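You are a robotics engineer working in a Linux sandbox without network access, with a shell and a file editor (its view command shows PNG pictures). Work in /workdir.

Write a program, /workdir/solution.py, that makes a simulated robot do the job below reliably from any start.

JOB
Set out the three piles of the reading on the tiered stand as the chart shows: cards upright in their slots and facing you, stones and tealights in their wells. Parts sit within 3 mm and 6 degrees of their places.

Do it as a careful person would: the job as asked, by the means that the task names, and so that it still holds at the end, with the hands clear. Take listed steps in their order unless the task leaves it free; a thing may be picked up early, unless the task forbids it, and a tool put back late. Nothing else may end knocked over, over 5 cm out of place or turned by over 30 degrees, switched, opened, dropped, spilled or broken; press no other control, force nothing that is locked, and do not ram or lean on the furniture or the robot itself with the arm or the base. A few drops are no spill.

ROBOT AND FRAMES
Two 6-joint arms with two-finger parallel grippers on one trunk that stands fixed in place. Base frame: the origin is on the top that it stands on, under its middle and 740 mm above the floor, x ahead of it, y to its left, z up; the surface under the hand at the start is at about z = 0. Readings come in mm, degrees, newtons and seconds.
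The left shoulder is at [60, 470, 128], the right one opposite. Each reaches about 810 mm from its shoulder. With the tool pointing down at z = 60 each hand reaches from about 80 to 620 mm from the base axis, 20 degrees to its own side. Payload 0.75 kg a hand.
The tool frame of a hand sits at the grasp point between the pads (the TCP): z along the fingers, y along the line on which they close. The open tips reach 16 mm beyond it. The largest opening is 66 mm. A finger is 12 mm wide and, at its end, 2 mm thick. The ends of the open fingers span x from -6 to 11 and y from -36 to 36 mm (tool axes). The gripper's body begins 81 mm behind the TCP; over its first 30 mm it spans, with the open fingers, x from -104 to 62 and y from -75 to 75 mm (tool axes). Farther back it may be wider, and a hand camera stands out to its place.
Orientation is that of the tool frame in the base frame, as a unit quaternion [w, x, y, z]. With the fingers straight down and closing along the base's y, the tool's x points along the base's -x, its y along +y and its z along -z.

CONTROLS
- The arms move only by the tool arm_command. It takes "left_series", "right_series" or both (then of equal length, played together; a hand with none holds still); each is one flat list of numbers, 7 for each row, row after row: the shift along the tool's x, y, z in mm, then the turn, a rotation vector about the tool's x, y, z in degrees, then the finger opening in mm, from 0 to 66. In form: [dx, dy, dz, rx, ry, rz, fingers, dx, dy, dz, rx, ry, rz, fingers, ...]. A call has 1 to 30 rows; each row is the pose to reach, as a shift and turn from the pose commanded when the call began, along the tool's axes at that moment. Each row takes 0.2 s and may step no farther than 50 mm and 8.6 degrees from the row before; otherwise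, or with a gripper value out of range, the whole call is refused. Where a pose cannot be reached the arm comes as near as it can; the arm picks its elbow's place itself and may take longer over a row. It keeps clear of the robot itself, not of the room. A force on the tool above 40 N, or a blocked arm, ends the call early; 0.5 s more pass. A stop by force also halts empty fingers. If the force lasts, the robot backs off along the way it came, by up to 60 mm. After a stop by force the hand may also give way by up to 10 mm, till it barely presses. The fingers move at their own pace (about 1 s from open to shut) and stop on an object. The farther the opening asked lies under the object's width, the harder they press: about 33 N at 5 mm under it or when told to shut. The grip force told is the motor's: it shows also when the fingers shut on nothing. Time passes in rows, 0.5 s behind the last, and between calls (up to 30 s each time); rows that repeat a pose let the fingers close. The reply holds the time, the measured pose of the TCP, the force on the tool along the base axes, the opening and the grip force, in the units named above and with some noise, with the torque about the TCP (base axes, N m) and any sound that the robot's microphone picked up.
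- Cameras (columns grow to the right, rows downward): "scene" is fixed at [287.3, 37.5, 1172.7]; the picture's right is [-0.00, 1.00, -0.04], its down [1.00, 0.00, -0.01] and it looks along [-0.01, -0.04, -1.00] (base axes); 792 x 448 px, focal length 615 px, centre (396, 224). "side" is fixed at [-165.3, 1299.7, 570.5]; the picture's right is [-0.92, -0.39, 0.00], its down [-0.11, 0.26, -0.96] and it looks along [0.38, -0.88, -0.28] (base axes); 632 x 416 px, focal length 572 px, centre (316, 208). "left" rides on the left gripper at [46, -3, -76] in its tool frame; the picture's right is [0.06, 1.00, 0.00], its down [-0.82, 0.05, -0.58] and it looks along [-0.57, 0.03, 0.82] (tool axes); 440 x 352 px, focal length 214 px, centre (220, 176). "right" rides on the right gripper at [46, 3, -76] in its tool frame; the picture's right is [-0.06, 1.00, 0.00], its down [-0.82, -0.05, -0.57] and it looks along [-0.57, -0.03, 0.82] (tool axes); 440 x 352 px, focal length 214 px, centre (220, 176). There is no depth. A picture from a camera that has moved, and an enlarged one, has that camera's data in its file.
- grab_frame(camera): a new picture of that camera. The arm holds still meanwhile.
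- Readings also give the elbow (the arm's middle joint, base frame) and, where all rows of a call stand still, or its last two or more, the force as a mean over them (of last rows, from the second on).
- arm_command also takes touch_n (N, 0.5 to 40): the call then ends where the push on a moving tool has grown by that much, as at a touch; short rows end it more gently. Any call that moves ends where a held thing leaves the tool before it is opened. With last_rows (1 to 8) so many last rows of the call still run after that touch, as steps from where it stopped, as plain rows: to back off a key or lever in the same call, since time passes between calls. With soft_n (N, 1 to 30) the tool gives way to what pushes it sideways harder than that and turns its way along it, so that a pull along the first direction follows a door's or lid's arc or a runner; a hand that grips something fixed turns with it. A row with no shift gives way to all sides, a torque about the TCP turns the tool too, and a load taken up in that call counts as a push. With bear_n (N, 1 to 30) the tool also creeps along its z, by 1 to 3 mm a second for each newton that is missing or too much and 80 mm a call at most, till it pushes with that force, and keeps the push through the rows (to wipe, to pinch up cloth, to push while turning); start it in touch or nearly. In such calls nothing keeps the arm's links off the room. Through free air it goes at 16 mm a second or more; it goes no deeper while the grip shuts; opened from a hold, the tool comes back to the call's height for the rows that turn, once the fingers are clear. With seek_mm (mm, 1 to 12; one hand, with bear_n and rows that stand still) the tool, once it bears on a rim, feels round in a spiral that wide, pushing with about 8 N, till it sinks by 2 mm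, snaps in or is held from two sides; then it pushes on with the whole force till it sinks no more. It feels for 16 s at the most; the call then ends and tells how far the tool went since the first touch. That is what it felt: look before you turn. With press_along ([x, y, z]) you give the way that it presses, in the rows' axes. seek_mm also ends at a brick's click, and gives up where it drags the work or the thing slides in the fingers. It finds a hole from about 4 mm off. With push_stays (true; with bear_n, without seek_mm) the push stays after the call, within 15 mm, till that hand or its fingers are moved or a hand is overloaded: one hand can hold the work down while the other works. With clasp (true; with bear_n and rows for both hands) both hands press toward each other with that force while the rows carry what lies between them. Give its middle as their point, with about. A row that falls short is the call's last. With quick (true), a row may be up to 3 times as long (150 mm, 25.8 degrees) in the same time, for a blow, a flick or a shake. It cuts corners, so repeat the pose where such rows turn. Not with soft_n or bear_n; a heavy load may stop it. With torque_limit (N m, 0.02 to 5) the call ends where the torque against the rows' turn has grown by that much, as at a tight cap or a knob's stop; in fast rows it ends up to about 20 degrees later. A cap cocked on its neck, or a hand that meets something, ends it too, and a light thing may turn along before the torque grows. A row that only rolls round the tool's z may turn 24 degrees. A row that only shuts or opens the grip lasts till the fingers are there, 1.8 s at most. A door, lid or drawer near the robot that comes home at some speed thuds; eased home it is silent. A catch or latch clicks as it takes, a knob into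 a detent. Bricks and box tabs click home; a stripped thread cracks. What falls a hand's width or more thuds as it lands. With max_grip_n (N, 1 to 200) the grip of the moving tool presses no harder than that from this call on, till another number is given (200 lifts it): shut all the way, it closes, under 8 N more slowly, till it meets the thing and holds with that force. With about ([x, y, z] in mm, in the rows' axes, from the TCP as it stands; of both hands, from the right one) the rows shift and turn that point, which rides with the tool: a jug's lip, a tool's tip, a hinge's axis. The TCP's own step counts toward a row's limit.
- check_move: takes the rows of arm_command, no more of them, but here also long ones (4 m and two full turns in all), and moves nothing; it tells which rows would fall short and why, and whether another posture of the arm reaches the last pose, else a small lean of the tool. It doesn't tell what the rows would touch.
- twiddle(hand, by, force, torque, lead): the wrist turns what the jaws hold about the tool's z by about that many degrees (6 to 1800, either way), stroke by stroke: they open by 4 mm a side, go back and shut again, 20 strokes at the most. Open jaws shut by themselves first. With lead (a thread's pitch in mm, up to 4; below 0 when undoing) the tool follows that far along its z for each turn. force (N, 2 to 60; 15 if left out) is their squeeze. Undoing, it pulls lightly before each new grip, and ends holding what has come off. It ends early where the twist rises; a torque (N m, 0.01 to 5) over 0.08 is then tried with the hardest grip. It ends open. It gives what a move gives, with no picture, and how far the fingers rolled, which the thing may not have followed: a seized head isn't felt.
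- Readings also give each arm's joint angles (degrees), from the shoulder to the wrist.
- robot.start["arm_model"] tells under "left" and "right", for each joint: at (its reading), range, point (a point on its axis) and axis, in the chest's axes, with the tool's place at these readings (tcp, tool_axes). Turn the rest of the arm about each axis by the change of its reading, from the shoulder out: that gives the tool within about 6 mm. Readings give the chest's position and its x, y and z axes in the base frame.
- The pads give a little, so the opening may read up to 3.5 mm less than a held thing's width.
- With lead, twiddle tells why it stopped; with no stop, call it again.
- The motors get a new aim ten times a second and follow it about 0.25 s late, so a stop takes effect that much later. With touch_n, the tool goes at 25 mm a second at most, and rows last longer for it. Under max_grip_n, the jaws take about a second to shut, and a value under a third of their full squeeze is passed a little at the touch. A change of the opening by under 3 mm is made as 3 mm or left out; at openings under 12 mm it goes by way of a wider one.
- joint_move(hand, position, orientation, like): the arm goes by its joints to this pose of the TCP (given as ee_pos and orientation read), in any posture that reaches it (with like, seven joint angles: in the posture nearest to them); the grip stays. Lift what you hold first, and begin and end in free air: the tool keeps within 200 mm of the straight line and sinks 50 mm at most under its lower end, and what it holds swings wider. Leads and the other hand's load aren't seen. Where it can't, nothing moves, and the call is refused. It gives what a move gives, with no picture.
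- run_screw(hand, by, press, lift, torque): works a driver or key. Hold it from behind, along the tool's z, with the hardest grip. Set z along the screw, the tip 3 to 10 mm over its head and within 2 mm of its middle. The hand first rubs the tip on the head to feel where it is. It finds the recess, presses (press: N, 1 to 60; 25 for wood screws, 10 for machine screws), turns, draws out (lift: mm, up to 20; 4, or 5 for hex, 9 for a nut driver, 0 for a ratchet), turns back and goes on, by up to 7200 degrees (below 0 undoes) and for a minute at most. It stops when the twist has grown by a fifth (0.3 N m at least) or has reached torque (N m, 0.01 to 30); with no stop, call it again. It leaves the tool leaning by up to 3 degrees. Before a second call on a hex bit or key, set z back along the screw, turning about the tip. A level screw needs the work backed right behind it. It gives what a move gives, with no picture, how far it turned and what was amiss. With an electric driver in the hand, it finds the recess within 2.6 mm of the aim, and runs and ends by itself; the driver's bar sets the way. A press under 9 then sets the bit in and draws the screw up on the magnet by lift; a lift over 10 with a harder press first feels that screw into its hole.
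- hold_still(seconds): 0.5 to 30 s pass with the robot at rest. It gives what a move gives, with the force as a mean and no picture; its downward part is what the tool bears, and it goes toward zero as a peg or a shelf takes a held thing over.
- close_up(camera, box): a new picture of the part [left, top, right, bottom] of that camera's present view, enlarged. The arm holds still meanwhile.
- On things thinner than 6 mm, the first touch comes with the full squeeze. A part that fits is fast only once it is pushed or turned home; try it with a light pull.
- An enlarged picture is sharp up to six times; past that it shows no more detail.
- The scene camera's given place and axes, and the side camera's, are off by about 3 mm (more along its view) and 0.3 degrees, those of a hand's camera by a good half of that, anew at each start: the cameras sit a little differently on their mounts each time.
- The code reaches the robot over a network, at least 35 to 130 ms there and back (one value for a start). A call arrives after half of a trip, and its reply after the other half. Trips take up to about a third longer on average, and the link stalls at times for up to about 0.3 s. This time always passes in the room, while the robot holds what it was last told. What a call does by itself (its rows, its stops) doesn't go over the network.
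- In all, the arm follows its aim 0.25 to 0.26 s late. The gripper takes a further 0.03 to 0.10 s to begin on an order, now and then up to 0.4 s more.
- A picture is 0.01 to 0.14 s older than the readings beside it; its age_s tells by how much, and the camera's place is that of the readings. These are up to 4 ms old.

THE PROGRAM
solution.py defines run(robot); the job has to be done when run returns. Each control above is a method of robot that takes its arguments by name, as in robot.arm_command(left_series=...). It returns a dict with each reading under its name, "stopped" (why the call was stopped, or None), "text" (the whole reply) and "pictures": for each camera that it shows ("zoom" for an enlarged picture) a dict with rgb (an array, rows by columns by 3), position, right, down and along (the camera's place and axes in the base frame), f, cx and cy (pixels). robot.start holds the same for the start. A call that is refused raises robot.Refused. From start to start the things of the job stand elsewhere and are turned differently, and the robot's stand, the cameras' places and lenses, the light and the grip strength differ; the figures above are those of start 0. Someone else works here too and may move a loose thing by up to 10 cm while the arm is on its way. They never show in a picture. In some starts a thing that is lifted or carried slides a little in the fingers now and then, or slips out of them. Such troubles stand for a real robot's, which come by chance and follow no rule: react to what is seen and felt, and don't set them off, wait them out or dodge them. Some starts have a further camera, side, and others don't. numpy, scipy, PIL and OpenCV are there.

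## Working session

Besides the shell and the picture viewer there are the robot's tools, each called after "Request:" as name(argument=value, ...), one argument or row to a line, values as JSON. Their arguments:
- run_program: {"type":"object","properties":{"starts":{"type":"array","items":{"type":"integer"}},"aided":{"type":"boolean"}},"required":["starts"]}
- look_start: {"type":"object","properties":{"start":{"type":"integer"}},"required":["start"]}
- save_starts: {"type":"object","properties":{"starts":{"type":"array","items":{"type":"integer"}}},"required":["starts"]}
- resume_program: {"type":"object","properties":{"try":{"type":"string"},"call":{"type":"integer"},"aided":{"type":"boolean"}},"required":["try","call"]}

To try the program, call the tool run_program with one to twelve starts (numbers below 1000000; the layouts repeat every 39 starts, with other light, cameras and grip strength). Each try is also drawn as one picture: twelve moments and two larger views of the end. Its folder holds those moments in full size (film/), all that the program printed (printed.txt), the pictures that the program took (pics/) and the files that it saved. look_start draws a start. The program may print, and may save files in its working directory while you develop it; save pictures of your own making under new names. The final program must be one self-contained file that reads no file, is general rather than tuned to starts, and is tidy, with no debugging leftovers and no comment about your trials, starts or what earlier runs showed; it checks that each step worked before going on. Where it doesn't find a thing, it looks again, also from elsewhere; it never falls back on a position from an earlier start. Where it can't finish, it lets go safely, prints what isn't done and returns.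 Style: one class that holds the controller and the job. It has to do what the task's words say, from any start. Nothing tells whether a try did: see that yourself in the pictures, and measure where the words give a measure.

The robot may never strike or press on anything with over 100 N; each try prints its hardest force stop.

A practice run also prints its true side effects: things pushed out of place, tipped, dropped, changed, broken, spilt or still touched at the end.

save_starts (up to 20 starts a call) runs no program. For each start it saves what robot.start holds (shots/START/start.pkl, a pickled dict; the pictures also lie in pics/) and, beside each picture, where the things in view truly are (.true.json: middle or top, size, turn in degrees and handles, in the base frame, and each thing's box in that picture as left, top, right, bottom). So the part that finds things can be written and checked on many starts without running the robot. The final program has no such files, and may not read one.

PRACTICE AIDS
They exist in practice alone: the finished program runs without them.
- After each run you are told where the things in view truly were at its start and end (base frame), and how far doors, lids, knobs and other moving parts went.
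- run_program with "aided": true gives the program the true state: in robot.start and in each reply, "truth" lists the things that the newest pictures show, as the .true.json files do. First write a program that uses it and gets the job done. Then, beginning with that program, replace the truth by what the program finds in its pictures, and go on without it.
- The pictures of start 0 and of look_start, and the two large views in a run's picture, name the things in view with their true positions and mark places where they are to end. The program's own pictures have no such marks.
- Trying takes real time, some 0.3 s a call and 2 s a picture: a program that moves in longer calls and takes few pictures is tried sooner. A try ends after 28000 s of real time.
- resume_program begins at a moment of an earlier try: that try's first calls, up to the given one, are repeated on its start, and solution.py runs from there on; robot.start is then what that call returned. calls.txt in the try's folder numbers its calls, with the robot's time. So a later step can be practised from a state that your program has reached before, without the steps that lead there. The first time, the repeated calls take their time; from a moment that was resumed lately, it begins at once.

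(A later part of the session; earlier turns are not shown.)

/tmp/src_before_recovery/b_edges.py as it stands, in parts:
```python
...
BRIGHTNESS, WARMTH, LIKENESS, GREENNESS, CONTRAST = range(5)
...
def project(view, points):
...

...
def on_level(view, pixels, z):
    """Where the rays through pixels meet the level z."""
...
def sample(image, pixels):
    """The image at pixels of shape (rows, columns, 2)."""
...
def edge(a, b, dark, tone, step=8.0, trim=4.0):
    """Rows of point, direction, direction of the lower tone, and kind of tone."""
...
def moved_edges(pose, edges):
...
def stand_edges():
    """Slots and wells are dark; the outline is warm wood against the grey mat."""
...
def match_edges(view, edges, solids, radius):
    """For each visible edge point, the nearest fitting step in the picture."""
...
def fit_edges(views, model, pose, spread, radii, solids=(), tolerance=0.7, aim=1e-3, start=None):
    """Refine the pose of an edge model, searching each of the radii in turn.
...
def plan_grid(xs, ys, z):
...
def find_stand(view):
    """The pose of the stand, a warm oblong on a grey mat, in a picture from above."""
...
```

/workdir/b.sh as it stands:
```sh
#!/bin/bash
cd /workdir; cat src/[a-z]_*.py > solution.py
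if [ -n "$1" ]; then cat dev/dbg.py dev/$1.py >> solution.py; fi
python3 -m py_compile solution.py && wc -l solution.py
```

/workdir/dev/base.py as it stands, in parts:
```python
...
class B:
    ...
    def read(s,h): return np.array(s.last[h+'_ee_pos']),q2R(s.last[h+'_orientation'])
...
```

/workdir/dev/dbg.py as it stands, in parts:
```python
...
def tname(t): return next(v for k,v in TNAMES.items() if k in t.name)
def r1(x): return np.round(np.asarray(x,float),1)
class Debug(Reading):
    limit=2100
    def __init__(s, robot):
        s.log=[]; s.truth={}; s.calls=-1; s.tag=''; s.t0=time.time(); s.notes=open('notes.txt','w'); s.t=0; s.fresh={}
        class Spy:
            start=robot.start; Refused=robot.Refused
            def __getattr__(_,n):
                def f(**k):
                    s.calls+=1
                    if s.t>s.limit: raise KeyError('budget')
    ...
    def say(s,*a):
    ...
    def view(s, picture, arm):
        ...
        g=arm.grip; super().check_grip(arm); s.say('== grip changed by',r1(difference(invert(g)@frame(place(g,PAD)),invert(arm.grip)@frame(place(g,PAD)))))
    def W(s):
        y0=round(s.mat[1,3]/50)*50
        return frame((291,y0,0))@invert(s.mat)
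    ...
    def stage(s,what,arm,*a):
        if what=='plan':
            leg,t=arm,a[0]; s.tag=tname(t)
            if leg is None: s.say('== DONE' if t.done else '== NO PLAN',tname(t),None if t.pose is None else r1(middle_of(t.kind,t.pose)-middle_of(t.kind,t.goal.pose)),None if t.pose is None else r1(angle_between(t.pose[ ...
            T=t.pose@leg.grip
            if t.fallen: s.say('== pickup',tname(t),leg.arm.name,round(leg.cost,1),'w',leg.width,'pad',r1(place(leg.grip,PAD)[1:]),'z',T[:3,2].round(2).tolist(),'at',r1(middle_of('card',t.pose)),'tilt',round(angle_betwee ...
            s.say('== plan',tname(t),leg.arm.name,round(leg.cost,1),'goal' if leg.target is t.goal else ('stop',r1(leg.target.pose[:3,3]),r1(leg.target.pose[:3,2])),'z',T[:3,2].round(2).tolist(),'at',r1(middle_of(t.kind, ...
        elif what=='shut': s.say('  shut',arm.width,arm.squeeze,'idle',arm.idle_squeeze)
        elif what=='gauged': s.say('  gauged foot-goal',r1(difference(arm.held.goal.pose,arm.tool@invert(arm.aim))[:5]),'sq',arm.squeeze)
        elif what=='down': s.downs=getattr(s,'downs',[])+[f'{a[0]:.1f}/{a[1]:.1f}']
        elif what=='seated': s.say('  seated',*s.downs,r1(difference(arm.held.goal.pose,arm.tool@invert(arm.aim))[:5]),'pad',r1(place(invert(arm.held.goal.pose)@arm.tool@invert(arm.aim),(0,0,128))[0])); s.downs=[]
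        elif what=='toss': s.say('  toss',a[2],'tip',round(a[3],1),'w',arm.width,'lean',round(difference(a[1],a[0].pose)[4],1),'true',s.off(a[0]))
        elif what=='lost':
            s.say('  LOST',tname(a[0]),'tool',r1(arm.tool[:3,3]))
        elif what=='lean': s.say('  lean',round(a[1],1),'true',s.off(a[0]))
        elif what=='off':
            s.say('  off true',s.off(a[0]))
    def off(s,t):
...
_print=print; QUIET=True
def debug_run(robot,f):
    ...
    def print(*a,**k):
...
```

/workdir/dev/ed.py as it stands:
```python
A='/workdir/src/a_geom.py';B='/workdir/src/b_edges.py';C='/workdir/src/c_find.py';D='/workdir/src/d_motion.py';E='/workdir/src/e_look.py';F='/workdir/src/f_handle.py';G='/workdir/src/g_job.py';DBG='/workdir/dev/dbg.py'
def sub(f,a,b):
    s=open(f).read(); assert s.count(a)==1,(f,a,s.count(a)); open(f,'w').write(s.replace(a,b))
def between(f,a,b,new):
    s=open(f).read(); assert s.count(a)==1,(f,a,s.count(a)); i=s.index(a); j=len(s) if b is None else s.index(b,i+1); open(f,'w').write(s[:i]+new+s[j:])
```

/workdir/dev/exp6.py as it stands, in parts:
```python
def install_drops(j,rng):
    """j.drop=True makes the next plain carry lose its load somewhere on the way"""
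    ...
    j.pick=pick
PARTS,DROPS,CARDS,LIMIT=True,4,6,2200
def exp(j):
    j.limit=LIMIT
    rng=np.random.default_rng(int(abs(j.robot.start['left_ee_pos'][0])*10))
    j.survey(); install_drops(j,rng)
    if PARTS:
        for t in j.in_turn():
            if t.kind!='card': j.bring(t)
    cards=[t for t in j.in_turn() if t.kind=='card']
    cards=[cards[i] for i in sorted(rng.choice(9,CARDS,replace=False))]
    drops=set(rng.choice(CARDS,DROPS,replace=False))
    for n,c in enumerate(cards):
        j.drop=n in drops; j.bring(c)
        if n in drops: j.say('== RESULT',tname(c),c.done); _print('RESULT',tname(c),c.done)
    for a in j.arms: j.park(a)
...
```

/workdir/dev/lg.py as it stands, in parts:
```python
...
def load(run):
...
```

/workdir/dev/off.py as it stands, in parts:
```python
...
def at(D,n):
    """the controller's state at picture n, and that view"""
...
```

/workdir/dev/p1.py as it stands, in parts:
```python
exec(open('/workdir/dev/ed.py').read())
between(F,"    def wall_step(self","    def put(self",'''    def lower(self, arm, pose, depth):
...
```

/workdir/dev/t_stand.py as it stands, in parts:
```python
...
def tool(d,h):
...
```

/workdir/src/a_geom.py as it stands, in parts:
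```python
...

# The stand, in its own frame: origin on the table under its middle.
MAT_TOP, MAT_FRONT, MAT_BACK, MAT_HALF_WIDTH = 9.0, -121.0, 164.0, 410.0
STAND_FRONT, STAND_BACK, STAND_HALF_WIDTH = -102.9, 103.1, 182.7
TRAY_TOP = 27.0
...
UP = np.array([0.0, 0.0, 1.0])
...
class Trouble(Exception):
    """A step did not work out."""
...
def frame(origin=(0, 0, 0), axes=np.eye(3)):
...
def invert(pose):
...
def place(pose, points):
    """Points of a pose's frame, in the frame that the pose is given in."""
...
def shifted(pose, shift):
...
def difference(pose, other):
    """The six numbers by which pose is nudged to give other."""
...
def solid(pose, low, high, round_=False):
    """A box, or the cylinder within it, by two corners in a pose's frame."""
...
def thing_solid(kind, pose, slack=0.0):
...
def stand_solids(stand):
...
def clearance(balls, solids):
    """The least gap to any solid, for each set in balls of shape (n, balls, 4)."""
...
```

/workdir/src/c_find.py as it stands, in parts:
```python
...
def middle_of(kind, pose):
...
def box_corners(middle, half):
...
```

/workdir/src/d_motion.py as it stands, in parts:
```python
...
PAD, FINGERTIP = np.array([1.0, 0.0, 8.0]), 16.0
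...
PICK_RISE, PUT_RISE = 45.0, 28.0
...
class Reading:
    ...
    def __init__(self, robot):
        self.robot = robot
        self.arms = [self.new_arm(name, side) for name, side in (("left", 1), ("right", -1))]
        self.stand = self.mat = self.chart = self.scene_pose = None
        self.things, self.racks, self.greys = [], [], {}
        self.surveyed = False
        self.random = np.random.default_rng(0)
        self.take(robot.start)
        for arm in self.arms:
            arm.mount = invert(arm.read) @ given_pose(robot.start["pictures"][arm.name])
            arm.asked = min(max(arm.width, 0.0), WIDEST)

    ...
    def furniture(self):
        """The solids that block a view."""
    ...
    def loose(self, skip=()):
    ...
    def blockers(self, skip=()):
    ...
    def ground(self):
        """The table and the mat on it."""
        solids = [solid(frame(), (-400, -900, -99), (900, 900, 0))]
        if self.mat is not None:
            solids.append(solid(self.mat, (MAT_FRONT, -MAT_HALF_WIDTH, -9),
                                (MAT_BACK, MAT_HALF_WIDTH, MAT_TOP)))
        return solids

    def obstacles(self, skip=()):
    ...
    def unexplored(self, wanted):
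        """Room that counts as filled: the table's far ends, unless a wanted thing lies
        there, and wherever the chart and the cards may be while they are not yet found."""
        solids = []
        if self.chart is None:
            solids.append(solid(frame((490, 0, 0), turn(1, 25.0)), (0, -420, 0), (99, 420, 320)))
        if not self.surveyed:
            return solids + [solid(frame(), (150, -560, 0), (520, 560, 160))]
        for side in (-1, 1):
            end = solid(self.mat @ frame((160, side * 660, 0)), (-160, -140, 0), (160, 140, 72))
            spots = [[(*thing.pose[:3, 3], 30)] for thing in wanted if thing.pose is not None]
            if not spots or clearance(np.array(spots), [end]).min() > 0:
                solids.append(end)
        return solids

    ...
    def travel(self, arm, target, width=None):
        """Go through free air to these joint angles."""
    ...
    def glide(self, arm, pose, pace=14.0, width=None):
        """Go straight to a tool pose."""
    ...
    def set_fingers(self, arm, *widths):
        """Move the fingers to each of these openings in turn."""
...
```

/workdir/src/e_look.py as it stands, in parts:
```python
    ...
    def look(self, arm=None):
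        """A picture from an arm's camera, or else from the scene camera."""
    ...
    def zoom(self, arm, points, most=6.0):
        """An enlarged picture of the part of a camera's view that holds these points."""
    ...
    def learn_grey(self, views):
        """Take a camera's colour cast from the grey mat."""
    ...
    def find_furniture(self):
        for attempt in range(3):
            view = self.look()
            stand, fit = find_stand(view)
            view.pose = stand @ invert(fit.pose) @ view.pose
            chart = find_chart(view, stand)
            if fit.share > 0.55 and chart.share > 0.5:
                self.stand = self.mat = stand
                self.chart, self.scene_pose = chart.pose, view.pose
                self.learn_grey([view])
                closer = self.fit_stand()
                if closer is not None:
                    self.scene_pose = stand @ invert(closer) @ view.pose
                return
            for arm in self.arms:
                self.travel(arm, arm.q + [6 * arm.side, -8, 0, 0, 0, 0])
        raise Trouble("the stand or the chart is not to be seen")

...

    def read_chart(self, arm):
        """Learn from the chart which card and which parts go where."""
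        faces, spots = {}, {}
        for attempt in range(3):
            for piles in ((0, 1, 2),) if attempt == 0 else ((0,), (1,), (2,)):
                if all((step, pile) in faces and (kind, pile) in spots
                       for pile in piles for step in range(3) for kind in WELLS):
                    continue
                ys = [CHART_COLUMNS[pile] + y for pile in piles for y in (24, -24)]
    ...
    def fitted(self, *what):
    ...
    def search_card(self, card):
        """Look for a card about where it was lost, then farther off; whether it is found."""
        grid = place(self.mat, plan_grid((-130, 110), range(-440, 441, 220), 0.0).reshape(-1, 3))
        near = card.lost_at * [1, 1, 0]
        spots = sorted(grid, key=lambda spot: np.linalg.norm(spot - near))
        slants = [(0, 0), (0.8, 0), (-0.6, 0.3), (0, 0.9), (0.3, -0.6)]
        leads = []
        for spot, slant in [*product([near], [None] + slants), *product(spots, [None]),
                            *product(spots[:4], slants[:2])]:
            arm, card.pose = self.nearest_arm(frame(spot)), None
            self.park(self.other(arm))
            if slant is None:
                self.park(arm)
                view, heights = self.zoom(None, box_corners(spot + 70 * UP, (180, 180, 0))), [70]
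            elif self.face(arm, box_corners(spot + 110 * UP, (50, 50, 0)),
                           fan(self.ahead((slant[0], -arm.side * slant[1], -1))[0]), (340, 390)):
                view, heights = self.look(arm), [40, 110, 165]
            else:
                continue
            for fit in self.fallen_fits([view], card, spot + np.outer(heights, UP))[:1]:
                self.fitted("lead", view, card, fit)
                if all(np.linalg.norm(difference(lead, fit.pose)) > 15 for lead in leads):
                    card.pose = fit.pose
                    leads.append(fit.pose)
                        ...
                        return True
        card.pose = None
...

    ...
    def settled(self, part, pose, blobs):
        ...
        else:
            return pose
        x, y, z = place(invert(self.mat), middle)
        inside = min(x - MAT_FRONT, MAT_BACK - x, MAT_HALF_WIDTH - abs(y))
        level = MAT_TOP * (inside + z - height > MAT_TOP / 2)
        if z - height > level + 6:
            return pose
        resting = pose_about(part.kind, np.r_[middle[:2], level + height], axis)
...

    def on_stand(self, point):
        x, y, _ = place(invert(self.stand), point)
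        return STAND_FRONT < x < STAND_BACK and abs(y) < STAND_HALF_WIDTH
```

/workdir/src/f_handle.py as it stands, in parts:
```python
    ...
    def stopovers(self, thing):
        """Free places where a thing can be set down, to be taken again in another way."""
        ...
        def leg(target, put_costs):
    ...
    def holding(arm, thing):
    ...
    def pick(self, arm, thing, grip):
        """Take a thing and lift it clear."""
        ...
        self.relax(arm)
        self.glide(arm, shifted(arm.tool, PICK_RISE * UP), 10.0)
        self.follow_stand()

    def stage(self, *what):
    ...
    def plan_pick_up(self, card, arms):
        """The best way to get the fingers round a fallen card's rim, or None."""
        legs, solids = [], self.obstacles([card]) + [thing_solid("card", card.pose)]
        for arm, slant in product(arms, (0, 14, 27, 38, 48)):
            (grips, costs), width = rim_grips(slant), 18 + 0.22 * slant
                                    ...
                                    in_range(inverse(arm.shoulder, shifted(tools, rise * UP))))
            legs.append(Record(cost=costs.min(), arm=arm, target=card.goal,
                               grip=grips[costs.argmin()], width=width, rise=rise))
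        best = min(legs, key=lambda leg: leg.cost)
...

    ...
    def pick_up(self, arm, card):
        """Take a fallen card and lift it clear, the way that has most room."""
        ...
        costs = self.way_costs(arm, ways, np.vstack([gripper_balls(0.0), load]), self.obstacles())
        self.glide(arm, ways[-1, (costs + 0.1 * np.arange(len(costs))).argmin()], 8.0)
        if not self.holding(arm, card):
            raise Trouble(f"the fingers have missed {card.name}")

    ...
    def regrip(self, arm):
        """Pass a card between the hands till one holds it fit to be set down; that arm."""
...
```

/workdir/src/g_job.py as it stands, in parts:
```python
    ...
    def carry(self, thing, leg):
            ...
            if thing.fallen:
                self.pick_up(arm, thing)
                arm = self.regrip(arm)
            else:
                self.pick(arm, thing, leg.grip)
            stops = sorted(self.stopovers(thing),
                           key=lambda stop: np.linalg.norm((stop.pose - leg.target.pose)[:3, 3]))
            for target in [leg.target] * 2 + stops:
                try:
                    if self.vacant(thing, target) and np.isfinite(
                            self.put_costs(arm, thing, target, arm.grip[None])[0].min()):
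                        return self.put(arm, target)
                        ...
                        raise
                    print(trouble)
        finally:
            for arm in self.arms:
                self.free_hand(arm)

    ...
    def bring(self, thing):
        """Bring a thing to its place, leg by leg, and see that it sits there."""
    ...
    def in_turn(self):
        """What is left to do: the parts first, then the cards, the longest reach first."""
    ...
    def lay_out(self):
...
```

View /workdir/view/m.png

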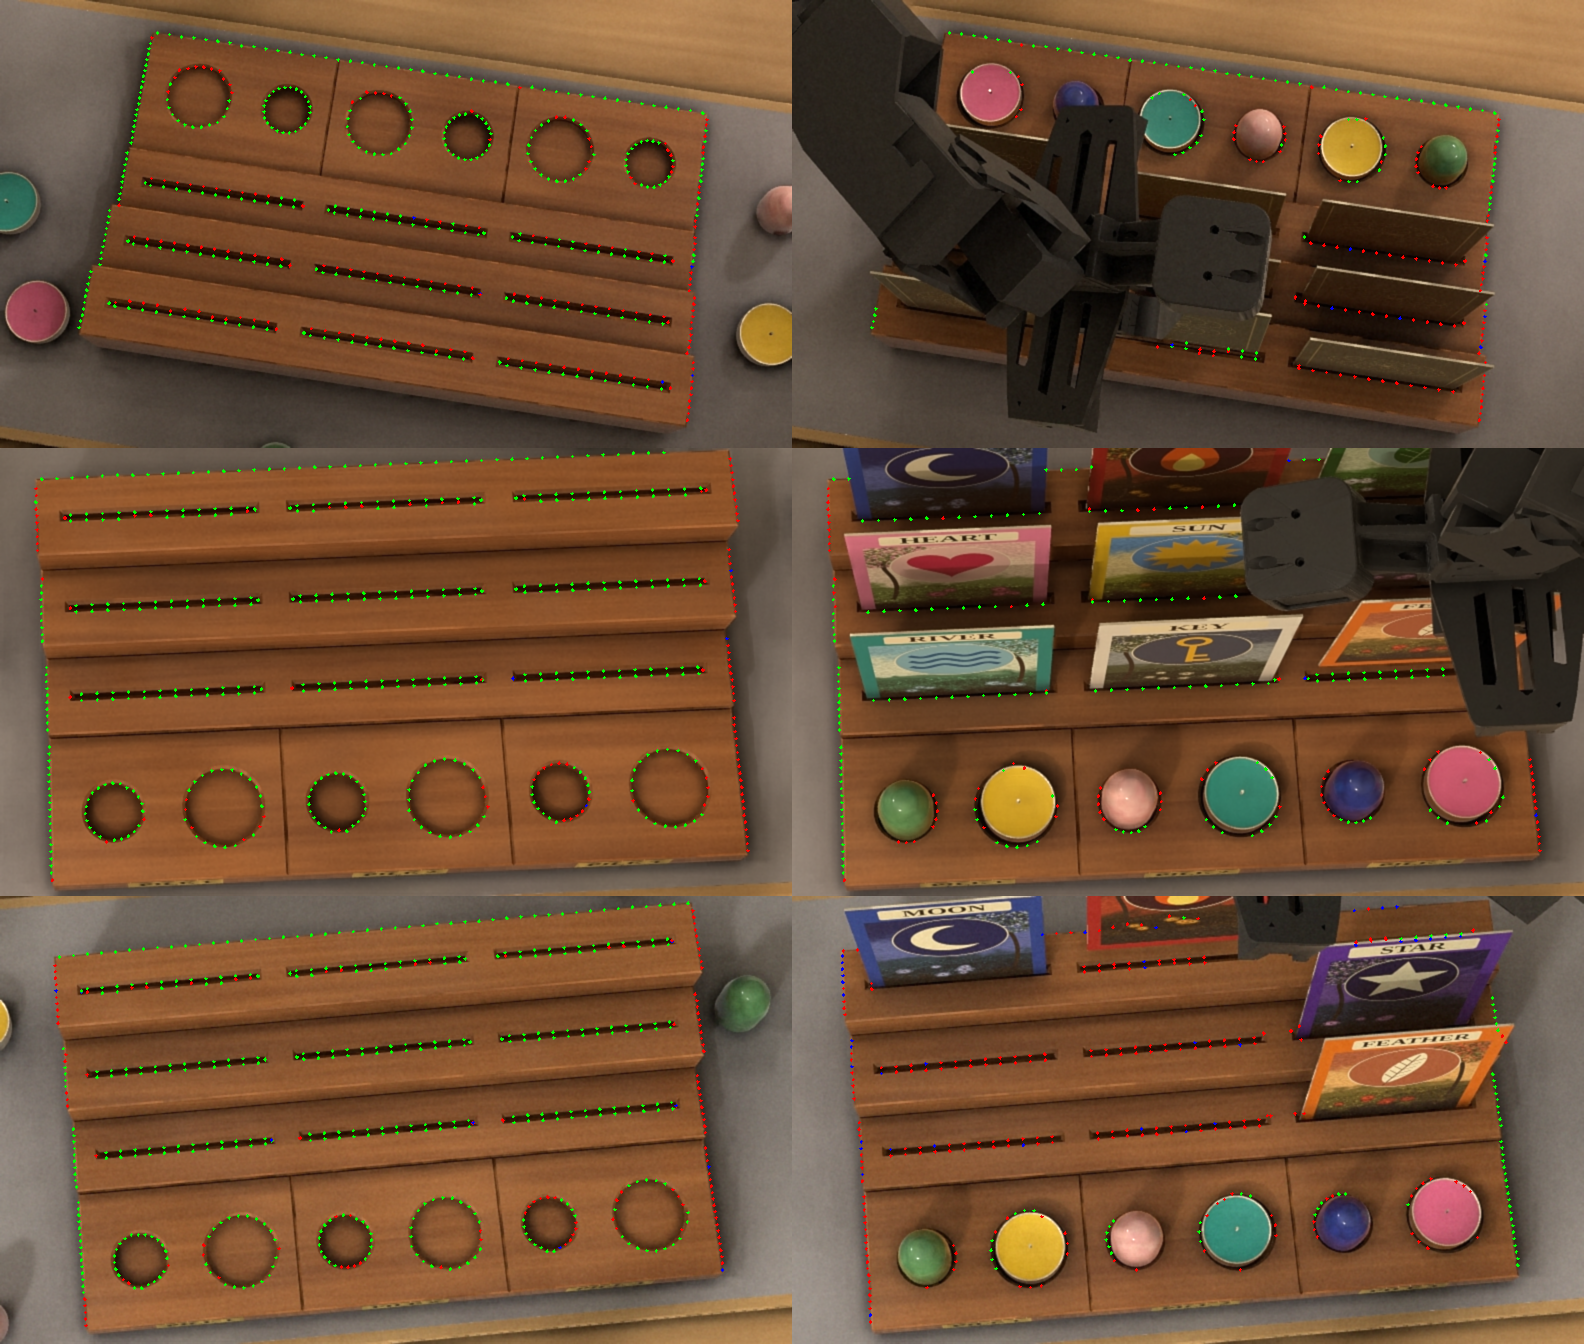

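```bash
cd /workdir && cat > dev/t41.py <<'EOF'
exec(open('/workdir/dev/off.py').read())
import re,os
def scene_pics(run):
    return [int(re.search(r' p(\d+)\]',l).group(1)) for l in open(f'/workdir/runs/{run}/notes.txt') if '    scene ' in l]
def learned(view, stand, edges):
    placed = moved_edges(stand, edges)
    match = match_edges(view, placed, stand_solids(stand), 2 * view.zoom)
    edges = edges[match.index]
    edges[:, :3] = place(invert(stand), on_level(view, match.pixels, edges[:, 2:3]))
    return edges[match.weights > 0.5]
E=stand_edges();wells=np.arange(len(E))>=len(E)-144
runs=sorted(os.path.basename(p) for p in glob.glob('/workdir/runs/02[46]_*'))
for run in runs:
    D=load(run);ns=scene_pics(run)
    j,v=at(D,ns[0]);v.pose=D['scene_pose']
    models=[E,learned(v,D['stand'],E),learned(v,D['stand'],E[~wells])]
    out=[[] for m in models]
    for n in ns[1:][-12:]:
        j,v=at(D,n)
        for k,m in enumerate(models):
            f=fit_edges([v],m,D['stand'],(6,6,.01,.01,.01,2),v.zoom*np.array([4,3,2,2]),j.blockers(),.7*v.zoom**.5)
            out[k].append(np.r_[difference(D['stand'],f.pose)[[0,1,5]],f.count,f.share])
    print(run,*['| %s sh %.2f n %d'%(np.abs(np.array(o)[:,:3]).max(0),np.array(o)[:,4].min(),np.array(o)[:,3].min()) for o in out])
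EOF
python3 dev/t41.py
```

```text
024_start11 | [0.51 0.6  0.05] sh 0.60 n 147 | [0.31 0.09 0.02] sh 0.69 n 147 | [0.35 0.08 0.03] sh 0.75 n 110
024_start17 | [0.32 0.22 0.07] sh 0.81 n 254 | [0.43 0.23 0.07] sh 0.83 n 258 | [0.63 0.27 0.16] sh 0.85 n 202
024_start23 | [0.61 0.67 0.07] sh 0.76 n 180 | [0.5  0.68 0.04] sh 0.76 n 171 | [0.61 0.6  0.07] sh 0.69 n 120
024_start24 | [0.61 0.45 0.15] sh 0.74 n 132 | [0.83 0.44 0.1 ] sh 0.73 n 132 | [1.01 0.59 0.14] sh 0.68 n 77
024_start25 | [0.42 0.44 0.07] sh 0.61 n 131 | [0.14 0.14 0.04] sh 0.74 n 141 | [0.16 0.13 0.04] sh 0.80 n 105
024_start28 | [0.48 0.64 0.07] sh 0.63 n 198 | [0.27 0.09 0.03] sh 0.78 n 235 | [0.29 0.08 0.04] sh 0.83 n 197
024_start29 | [0.55 0.29 0.08] sh 0.64 n 170 | [0.44 0.09 0.05] sh 0.70 n 180 | [0.46 0.08 0.06] sh 0.67 n 127
024_start32 | [0.47 0.51 0.11] sh 0.67 n 156 | [0.18 0.08 0.03] sh 0.72 n 149 | [0.19 0.1  0.03] sh 0.81 n 120
024_start35 | [0.45 1.29 0.11] sh 0.60 n 158 | [0.12 0.09 0.03] sh 0.72 n 166 | [0.14 0.12 0.05] sh 0.83 n 130
024_start36 | [2.21 0.55 0.29] sh 0.63 n 181 | [1.92 0.12 0.26] sh 0.64 n 201 | [2.03 0.15 0.38] sh 0.65 n 146
024_start37 | [0.49 0.3  0.07] sh 0.64 n 181 | [0.52 0.04 0.05] sh 0.78 n 214 | [0.62 0.05 0.07] sh 0.81 n 167
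024_start38 | [1.71 1.1  0.45] sh 0.46 n 94 | [1.62 0.32 0.33] sh 0.59 n 112 | [1.65 0.26 0.36] sh 0.65 n 105
026_start1 | [0.09 0.76 0.04] sh 0.64 n 234 | [0.09 0.11 0.01] sh 0.76 n 253 | [0.06 0.11 0.02] sh 0.84 n 219
026_start13 | [5.66 4.75 0.82] sh 0.92 n 266 | [5.66 4.62 0.79] sh 0.90 n 257 | [5.6  4.15 0.81] sh 0.98 n 200
026_start17 | [0.43 0.15 0.1 ] sh 0.78 n 213 | [0.51 0.13 0.12] sh 0.79 n 212 | [0.52 0.16 0.16] sh 0.84 n 172
026_start21 | [0.08 0.72 0.04] sh 0.80 n 236 | [0.08 0.45 0.04] sh 0.79 n 229 | [0.09 0.44 0.04] sh 0.85 n 192
026_start25 | [3.21 1.21 0.35] sh 0.56 n 176 | [3.13 1.23 0.38] sh 0.61 n 155 | [3.14 1.26 0.38] sh 0.70 n 133
026_start28 | [0.06 0.65 0.07] sh 0.72 n 163 | [0.06 0.14 0.01] sh 0.83 n 176 | [0.06 0.12 0.02] sh 0.88 n 136
026_start31 | [0.32 0.63 0.12] sh 0.86 n 267 | [0.35 0.49 0.11] sh 0.86 n 264 | [0.37 0.4  0.11] sh 0.88 n 206
026_start36 | [0.32 0.68 0.11] sh 0.77 n 205 | [0.26 0.36 0.08] sh 0.74 n 197 | [0.28 0.31 0.1 ] sh 0.74 n 181
026_start5 | [0.19 0.23 0.11] sh 0.71 n 187 | [0.14 0.17 0.03] sh 0.70 n 186 | [0.17 0.17 0.04] sh 0.74 n 152
026_start8 | [0.2  0.77 0.06] sh 0.72 n 272 | [0.13 0.16 0.02] sh 0.83 n 271 | [0.17 0.15 0.03] sh 0.87 n 226
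```

```bash
cd /workdir && cat > dev/t42.py <<'EOF'
exec(open('/workdir/dev/t41.py').read().split('runs=sorted')[0])
for run in ('024_start38','024_start36'):
    D=load(run);ns=scene_pics(run)
    j,v=at(D,ns[0]);v.pose=D['scene_pose'];m=learned(v,D['stand'],E)
    for n in ns[8:]:
        j,v=at(D,n)
        f=fit_edges([v],m,D['stand'],(6,6,.01,.01,.01,2),v.zoom*np.array([4,3,2,2]),j.blockers(),.7*v.zoom**.5)
        T={}
        for l in D['log'][:n+1]: T.update(l['truth'] or {})
        print(run,n,difference(D['stand'],f.pose)[[0,1,5]],f.count,round(f.share,2),[T[k]['centre'][:2] for k in ('tiered stand','jade marker','pink tealight') if k in T])
EOF
python3 dev/t42.py
```

```text
024_start38 85 [ 0.05 -0.06  0.01] 369 0.84 [[291.0, 0.0], [225.0, 149.0], [226.0, -144.0]]
024_start38 91 [ 0.05 -0.05  0.01] 346 0.81 [[291.0, 0.0], [225.0, 149.0], [226.0, -144.0]]
024_start38 97 [ 0.04 -0.05  0.01] 321 0.77 [[290.0, 0.0], [225.0, 149.0], [226.0, -144.0]]
024_start38 103 [0.02 0.02 0.03] 205 0.77 [[290.0, 0.0], [225.0, 149.0], [226.0, -144.0]]
024_start38 109 [ 0.05 -0.05  0.01] 294 0.74 [[290.0, 0.0], [225.0, 149.0], [226.0, -144.0]]
024_start38 117 [ 0.07 -0.08  0.03] 269 0.69 [[290.0, 0.0], [225.0, 149.0], [226.0, -144.0]]
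024_start38 123 [ 0.17 -0.05  0.13] 130 0.63 [[290.0, 0.0], [225.0, 149.0], [226.0, -144.0]]
024_start38 129 [-0.06 -0.02  0.05] 116 0.71 [[290.0, 0.0], [225.0, 149.0], [226.0, -144.0]]
024_start38 135 [ 0.04 -0.15  0.  ] 139 0.65 [[290.0, 0.0], [225.0, 149.0], [226.0, -144.0]]
024_start38 141 [ 0.05 -0.05  0.05] 243 0.64 [[290.0, 0.0], [225.0, 149.0], [226.0, -144.0]]
024_start38 147 [ 0.85 -0.03 -0.28] 110 0.68 [[290.0, 0.0], [225.0, 149.0], [226.0, -144.0]]
024_start38 155 [-0.03 -0.08 -0.01] 128 0.7 [[290.0, 0.0], [225.0, 149.0], [226.0, -144.0]]
024_start38 162 [ 0.75 -0.05 -0.31] 112 0.72 [[290.0, 0.0], [225.0, 149.0], [226.0, -144.0]]
024_start38 174 [ 0.01 -0.06  0.  ] 116 0.65 [[290.0, 0.0], [225.0, 149.0], [226.0, -144.0]]
024_start38 181 [ 0.7  -0.04 -0.31] 116 0.73 [[290.0, 0.0], [225.0, 149.0], [226.0, -144.0]]
024_start38 188 [-0.08 -0.06 -0.01] 215 0.66 [[290.0, 0.0], [225.0, 149.0], [226.0, -144.0]]
024_start38 194 [ 0.19 -0.02  0.05] 192 0.59 [[290.0, 0.0], [225.0, 149.0], [226.0, -144.0]]
024_start38 199 [ 1.54 -0.1  -0.01] 222 0.67 [[290.0, 0.0], [225.0, 149.0], [226.0, -144.0]]
024_start38 217 [ 0.74 -0.32 -0.33] 135 0.64 [[290.0, 0.0], [225.0, 149.0], [226.0, -144.0]]
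024_start38 226 [ 0.81 -0.16 -0.31] 139 0.65 [[290.0, 0.0], [225.0, 149.0], [226.0, -144.0]]
024_start38 237 [ 1.59 -0.08  0.01] 150 0.62 [[290.0, 0.0], [225.0, 149.0], [226.0, -144.0]]
024_start38 243 [1.62 0.01 0.04] 189 0.68 [[290.0, 0.0], [225.0, 149.0], [226.0, -144.0]]
024_start38 252 [1.57 0.08 0.02] 252 0.69 [[290.0, 0.0], [225.0, 149.0], [226.0, -144.0]]
024_start36 87 [ 0.05  0.04 -0.01] 278 0.95 [[291.0, -50.0], [226.0, 100.0], [227.0, -194.0]]
024_start36 93 [0.05 0.1  0.  ] 358 0.88 [[290.0, -50.0], [226.0, 100.0], [227.0, -194.0]]
024_start36 99 [ 0.    0.12 -0.02] 337 0.86 [[290.0, -50.0], [226.0, 100.0], [227.0, -194.0]]
024_start36 106 [0.04 0.09 0.01] 305 0.81 [[290.0, -50.0], [226.0, 100.0], [227.0, -194.0]]
024_start36 113 [ 0.08  0.12 -0.02] 276 0.76 [[290.0, -50.0], [226.0, 100.0], [227.0, -194.0]]
024_start36 119 [ 0.15  0.1  -0.02] 242 0.69 [[290.0, -50.0], [226.0, 100.0], [227.0, -194.0]]
024_start36 126 [ 0.22  0.11 -0.01] 222 0.65 [[290.0, -50.0], [226.0, 100.0], [227.0, -194.0]]
024_start36 132 [0.85 0.1  0.26] 218 0.67 [[290.0, -50.0], [226.0, 100.0], [227.0, -194.0]]
024_start36 138 [1.69 0.08 0.12] 201 0.64 [[290.0, -50.0], [226.0, 100.0], [227.0, -194.0]]
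024_start36 157 [ 1.92  0.   -0.01] 215 0.67 [[290.0, -50.0], [226.0, 100.0], [227.0, -194.0]]
024_start36 178 [ 1.76 -0.1  -0.09] 201 0.76 [[290.0, -50.0], [226.0, 100.0], [227.0, -194.0]]
024_start36 185 [ 1.61 -0.12 -0.17] 202 0.77 [[290.0, -50.0], [226.0, 100.0], [227.0, -194.0]]
024_start36 194 [ 1.88  0.01 -0.  ] 250 0.78 [[290.0, -50.0], [226.0, 100.0], [227.0, -194.0]]
```

```bash
cd /workdir && cat > dev/t43.py <<'EOF'
exec(open('/workdir/dev/t41.py').read().split('runs=sorted')[0])
for run in ('024_start38','024_start36','024_start35','026_start25'):
    D=load(run);j,v=at(D,0);v.pose=D['scene_pose']
    for nm,g,ax in (('x',plan_grid(np.arange(-135,180,1.),np.r_[np.arange(-290,-200,2.),np.arange(200,290,2.)],9.0),1),('y',plan_grid(np.arange(-110,-70,2.),np.arange(-425,425,1.),9.0),0)):
        w=np.median(sample(v.tones[...,WARMTH],project(v,place(D['stand'],g))),axis=ax);d=np.gradient(w);c=g[:,0,0] if ax else g[0,:,1]
        h=len(d)//4
        print(run,nm,c[d[:h].argmin()],round(d[:h].min(),3),c[len(d)-h+d[-h:].argmax()],round(d[-h:].max(),3))
EOF
python3 dev/t43.py
```

```text
024_start38 x -115.0 -0.097 160.0 0.108
024_start38 y -411.0 -0.092 332.0 0.08
024_start36 x -115.0 -0.06 160.0 0.067
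024_start36 y -419.0 -0.055 411.0 0.065
024_start35 x -115.0 -0.104 160.0 0.081
024_start35 y -415.0 -0.094 413.0 0.082
026_start25 x -115.0 -0.101 160.0 0.081
026_start25 y -409.0 -0.094 413.0 0.096
```

```bash
cd /workdir && cat > dev/t44.py <<'EOF'
exec(open('/workdir/dev/t41.py').read().split('runs=sorted')[0])
felt=np.vstack([edge((x,-280,9),(x,280,9),(np.sign(x),0,0),CONTRAST) for x in (-115,160)])
runs=sorted(os.path.basename(p) for p in glob.glob('/workdir/runs/02[46]_*'))
for run in runs:
    D=load(run);ns=scene_pics(run)
    j,v=at(D,ns[0]);v.pose=D['scene_pose']
    models=[learned(v,D['stand'],E),learned(v,D['stand'],np.vstack([E,felt]))]
    out=[[] for m in models]
    for n in ns[1:][-12:]:
        j,v=at(D,n)
        fat=j.furniture()+[thing_solid(t.kind,t.pose,5.0) for t in j.things if t.pose is not None and not any(t is a.held for a in j.arms)]+[thing_solid(a.held.kind,a.tool@invert(a.grip),5.0) for a in j.arms if a.held]
        for k,m in enumerate(models):
            f=fit_edges([v],m,D['stand'],(6,6,.01,.01,.01,2),v.zoom*np.array([4,3,2,2]),fat,.7*v.zoom**.5)
            out[k].append(np.r_[difference(D['stand'],f.pose)[[0,1,5]],f.count,f.share])
    print(run,*['| %s sh %.2f n %d'%(np.abs(np.array(o)[:,:3]).max(0),np.array(o)[:,4].min(),np.array(o)[:,3].min()) for o in out])
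EOF
python3 dev/t44.py
```

```text
024_start11 | [0.38 0.07 0.03] sh 0.92 n 87 | [0.17 0.08 0.02] sh 0.93 n 150
024_start17 | [0.2  0.25 0.05] sh 0.95 n 157 | [0.07 0.25 0.02] sh 0.93 n 234
024_start23 | [0.2  0.58 0.26] sh 0.91 n 49 | [0.08 0.46 0.03] sh 0.93 n 117
024_start24 | [1.01 0.49 0.13] sh 0.84 n 27 | [0.11 0.71 0.04] sh 0.98 n 105
024_start25 | [0.48 0.13 0.04] sh 0.95 n 80 | [0.08 0.12 0.01] sh 0.95 n 120
024_start28 | [0.63 0.08 0.05] sh 0.95 n 89 | [0.1  0.08 0.01] sh 0.97 n 172
024_start29 | [0.77 0.14 0.1 ] sh 0.93 n 37 | [0.16 0.12 0.03] sh 0.96 n 103
024_start32 | [0.4  0.12 0.05] sh 0.93 n 85 | [0.4  0.12 0.05] sh 0.93 n 85
024_start35 | [0.6  0.12 0.1 ] sh 0.86 n 67 | [0.18 0.1  0.05] sh 0.83 n 82
024_start36 | [0.13 0.22 0.08] sh 0.94 n 73 | [0.07 0.23 0.02] sh 0.95 n 179
024_start37 | [0.54 0.07 0.06] sh 0.93 n 83 | [0.09 0.06 0.01] sh 0.93 n 139
024_start38 | [0.16 0.07 0.04] sh 0.90 n 77 | [0.12 0.08 0.03] sh 0.93 n 116
026_start1 | [0.06 0.11 0.02] sh 0.91 n 185 | [0.07 0.11 0.01] sh 0.89 n 209
026_start13 | [5.65 4.32 0.8 ] sh 0.94 n 227 | [5.43 4.34 0.82] sh 0.86 n 312
026_start17 | [0.35 0.19 0.11] sh 0.90 n 150 | [0.22 0.19 0.07] sh 0.88 n 214
026_start21 | [0.09 0.39 0.02] sh 0.95 n 155 | [0.09 0.39 0.01] sh 0.95 n 226
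026_start25 | [3.15 1.24 0.39] sh 0.69 n 124 | [3.13 1.24 0.39] sh 0.55 n 121
026_start28 | [0.09 0.12 0.01] sh 0.94 n 116 | [0.07 0.12 0.01] sh 0.97 n 197
026_start31 | [0.34 0.44 0.15] sh 0.95 n 142 | [0.25 0.39 0.07] sh 0.95 n 220
026_start36 | [0.32 0.26 0.08] sh 0.95 n 162 | [0.34 0.26 0.05] sh 0.95 n 233
026_start5 | [0.11 0.14 0.03] sh 0.81 n 153 | [0.1  0.14 0.02] sh 0.87 n 243
026_start8 | [0.07 0.12 0.03] sh 0.89 n 177 | [0.05 0.13 0.02] sh 0.92 n 261
```

```bash
cd /workdir && cp -r src /tmp/src_026 && python3 - <<'EOF'
exec(open('dev/ed.py').read())
sub(A,'''# The stand, in its own frame: origin on the table under its middle.
MAT_TOP, MAT_FRONT, MAT_BACK, MAT_HALF_WIDTH = 9.0, -121.0, 164.0, 410.0
''','''# The stand and the mat that bears it and the card holders, in their own frame:
# origin on the table under the stand's middle.
MAT_TOP, MAT_FRONT, MAT_BACK, MAT_HALF_WIDTH = 9.0, -121.0, 164.0, 410.0
FELT_FRONT, FELT_BACK = -115.0, 160.0
''')
s=open(B).read()
s+='''

def landmarks(view, stand):
    """The edges of the stand and of the felt about it, just where this view shows them."""
    felt = [edge((x, -280, MAT_TOP), (x, 280, MAT_TOP), (1, 0, 0), CONTRAST)
            for x in (FELT_FRONT, FELT_BACK)]
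    edges = np.vstack([stand_edges(), *felt])
    match = match_edges(view, moved_edges(stand, edges), stand_solids(stand), 2 * view.zoom)
    edges = edges[match.index]
    edges[:, :3] = place(invert(stand), on_level(view, match.pixels, edges[:, 2:3]))
    return edges[match.weights > 0.5]
'''
open(B,'w').write(s)
sub(D,"self.stand = self.mat = self.chart = self.scene_pose = None","self.stand = self.chart = self.scene_pose = self.landmarks = None")
sub(D,'''        if self.mat is not None:
            solids.append(solid(self.mat, (MAT_FRONT''','''        if self.stand is not None:
            solids.append(solid(self.stand, (MAT_FRONT''')
sub(D,"end = solid(self.mat @ frame(","end = solid(self.stand @ frame(")
between(E,'''                self.stand = self.mat = stand
''','''    def read_chart''','''                self.stand, self.chart, self.scene_pose = stand, chart.pose, view.pose
                self.learn_grey([view])
                view, fit = self.fit_stand(stand, stand_edges())
                view.pose = self.scene_pose = stand @ invert(fit.pose) @ view.pose
                self.landmarks = landmarks(view, stand)
                return
            for arm in self.arms:
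                self.travel(arm, arm.q + [6 * arm.side, -8, 0, 0, 0, 0])
        raise Trouble("the stand or the chart is not to be seen")

    def fit_stand(self, guess, edges):
        """An enlarged picture from the scene camera, and the fit of the stand in it."""
        view = self.zoom(None, place(guess, box_corners((0, 0, 45), (120, 192, 38))))
        solids = stand_solids(guess) + [
            thing_solid(thing.kind, guess @ invert(self.stand) @ thing.pose, 5.0)
            for thing in self.things if thing.pose is not None]
        fit = fit_edges([view], edges, guess, (6, 6, 0.01, 0.01, 0.01, 2),
                        view.zoom * np.array([4, 3, 2, 2]), solids, 0.7 * view.zoom ** 0.5)
        self.fitted("scene", view, None, fit)
        return view, fit

    def follow_stand(self):
        """The mat slides easily: see where it is now, with the stand and all else on it."""
        _, fit = self.fit_stand(self.stand, self.landmarks)
        if fit.share < 0.7:
            _, elsewhere = self.fit_stand(find_stand(self.look())[0], self.landmarks)
            fit = elsewhere if elsewhere.count > fit.count else fit
        if fit.share < 0.55 or fit.count < 50:
            return
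        move = fit.pose @ invert(self.stand)
        for thing in self.things:
            thing.goal.pose = move @ thing.goal.pose
            if thing.pose is not None and self.inset(middle_of(thing.kind, thing.pose)) > 0:
                thing.pose = move @ thing.pose
        self.stand, self.racks = fit.pose, [move @ rack for rack in self.racks]

    def inset(self, point):
        """How far within the mat's rim a point lies."""
        x, y, _ = place(invert(self.stand), point)
        return min(x - MAT_FRONT, MAT_BACK - x, MAT_HALF_WIDTH - abs(y))

    def on_stand(self, point):
        x, y, _ = place(invert(self.stand), point)
        return STAND_FRONT < x < STAND_BACK and abs(y) < STAND_HALF_WIDTH

''')
sub(E,'''
    def on_stand(self, point):
        x, y, _ = place(invert(self.stand), point)
        return STAND_FRONT < x < STAND_BACK and abs(y) < STAND_HALF_WIDTH
''' + '' ,'@@') if False else None
s=open(E).read(); i=s.rindex('\n    def on_stand'); open(E,'w').write(s[:i])
sub(E,"grid = place(self.mat, plan_grid((-130, 110), range(-440, 441, 220), 0.0).reshape(-1, 3))","grid = place(self.stand, plan_grid((-130, 110), range(-440, 441, 220), 0.0).reshape(-1, 3))")
sub(E,'''        x, y, z = place(invert(self.mat), middle)
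        inside = min(x - MAT_FRONT, MAT_BACK - x, MAT_HALF_WIDTH - abs(y))
        level = MAT_TOP * (inside + z - height > MAT_TOP / 2)
        if z - height > level + 6:
''','''        level = MAT_TOP * (self.inset(middle) + middle[2] - height > MAT_TOP / 2)
        if middle[2] - height > level + 6:
''')
# pick-up
sub(F,'''            legs.append(Record(cost=costs.min(), arm=arm, target=card.goal,
''','''            room = clearance(np.c_[(tools @ np.r_[PAD, 1])[:, :3], 0 * costs][:, None], others)
            costs += np.maximum(0, 34 - room) ** 2 / 15
            legs.append(Record(cost=costs.min(), arm=arm, target=card.goal,
''')
sub(F,'''        """The best way to get the fingers round a fallen card's rim, or None."""
        legs, solids = [], self.obstacles([card]) + [thing_solid("card", card.pose)]
''','''        """The best way to get the fingers round a fallen card's rim, and round no other
        card with it, or None."""
        legs, solids = [], self.obstacles([card]) + [thing_solid("card", card.pose)]
        others = [body for body in self.loose([card]) if not body.round]
''')
sub(F,'''        self.glide(arm, ways[-1, (costs + 0.1 * np.arange(len(costs))).argmin()], 8.0)
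        if not self.holding(arm, card):
''','''        start, end = arm.tool, ways[-1, (costs + 0.1 * np.arange(len(costs))).argmin()]
        self.glide(arm, end, 8.0)
        if np.linalg.norm((end - arm.tool)[:3, 3]) > 14:
            self.glide(arm, start, 8.0)
            self.set_fingers(arm, leg.width)
            raise Trouble(f"{card.name} is jammed")
        if not self.holding(arm, card):
''')
sub(F,'''        self.glide(arm, shifted(arm.tool, PICK_RISE * UP), 10.0)
        self.follow_stand()
''','''        self.glide(arm, shifted(arm.tool, PICK_RISE * UP), 10.0)
''')
sub(F,'''        self.glide(arm, end, 8.0)
''','''        self.glide(arm, end, 8.0)
        self.stage("lifted", arm, end)
''')
sub(G,'''                self.pick_up(arm, thing)
                arm = self.regrip(arm)
            else:
                self.pick(arm, thing, leg.grip)
            stops = sorted(self.stopovers(thing),
                           key=lambda stop: np.linalg.norm((stop.pose - leg.target.pose)[:3, 3]))
            for target in [leg.target] * 2 + stops:
''','''                self.pick_up(arm, thing)
            else:
                self.pick(arm, thing, leg.grip)
            self.follow_stand()
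            if thing.fallen:
                arm = self.regrip(arm)
            stops = sorted(self.stopovers(thing),
                           key=lambda stop: np.linalg.norm(stop.pose - leg.target.pose))
            for target in [thing.goal] * 2 * (leg.target is thing.goal) + stops:
''')
sub(G,'''                        raise
                    print(trouble)
''','''                        raise
                    print(trouble)
                    self.follow_stand()
''')
sub(G,'''                print(trouble)
                if unseen and thing.pose is None:
''','''                print(trouble)
                self.follow_stand()
                if unseen and thing.pose is None:
''')
sub(DBG,'''    def W(s):
''','''    def fit_stand(s,*a):
        if not hasattr(s,'mat'): s.mat=s.stand
        return super().fit_stand(*a)
    def W(s):
''')
sub(DBG,"        elif what=='lost':","        elif what=='lifted': s.say('  lifted lag',r1((a[0]-arm.tool)[:3,3]))\n        elif what=='lost':")
sub(DBG,"limit=2100","limit=4000")
EOF
./b.sh full; tail -25 src/e_look.py; grep -n "self.mat" src/*.py
```

```text
2557 solution.py
            if views:
                part.false_leads.append(middle_of(part.kind, part.pose))
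                break
        part.pose = None
        raise Trouble(f"{part.name} is not where it seemed to be")

    def settled(self, part, pose, blobs):
        """A measured pose, set true on the table or the mat where it nearly is."""
        middle, axis = middle_of(part.kind, pose), pose[:3, 2]
        if self.on_stand(middle):
            return pose
        if angle_between(axis, UP) < 8:
            axis, height = UP, HALF_SIZES[part.kind][2]
        elif part.kind == "stone" and abs(axis[2]) < 0.1:
            axis, height = axis * [1, 1, 0], HALF_SIZES[part.kind][0]
        else:
            return pose
        level = MAT_TOP * (self.inset(middle) + middle[2] - height > MAT_TOP / 2)
        if middle[2] - height > level + 6:
            return pose
        resting = pose_about(part.kind, np.r_[middle[:2], level + height], axis)
        upward = np.abs(resting[2, :3])
        return fit_outline(part.kind, [blob.view for blob in blobs], resting,
                           np.r_[6 * (1 - upward), 4 * upward] + 0.02, self.blockers([part]),
                           4.5, 0.25).pose
```

```bash
cd /workdir && sed -i 's/if fit.share < 0.7:\n            _, elsewhere/X/' src/e_look.py && python3 - <<'EOF'
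exec(open('dev/ed.py').read())
sub(E,"        if fit.share < 0.7:\n            _, elsewhere","        if fit.share < 0.78:\n            _, elsewhere")
s=open('dev/exp6.py').read().split('PARTS,DROPS')[0]
s+='''
def exp(j):
    j.limit=3300
    rng=np.random.default_rng(int(abs(j.robot.start['left_ee_pos'][0])*10)+5)
    install_drops(j,rng); bring=j.bring; n=[0]; drops={int(rng.integers(0,6)),*(6+rng.choice(9,2,replace=False)).tolist()}
    def bring2(t):
        j.drop=n[0] in drops; d=j.drop; n[0]+=1; bring(t)
        if d: j.say('== RESULT',tname(t),t.done)
    j.bring=bring2; j.lay_out(); _print('left',[tname(t) for t in j.in_turn()])
def run(robot):
    debug_run(robot,exp)
'''
open('dev/exp7.py','w').write(s)
EOF
./b.sh exp7
```

```text
2585 solution.py
```

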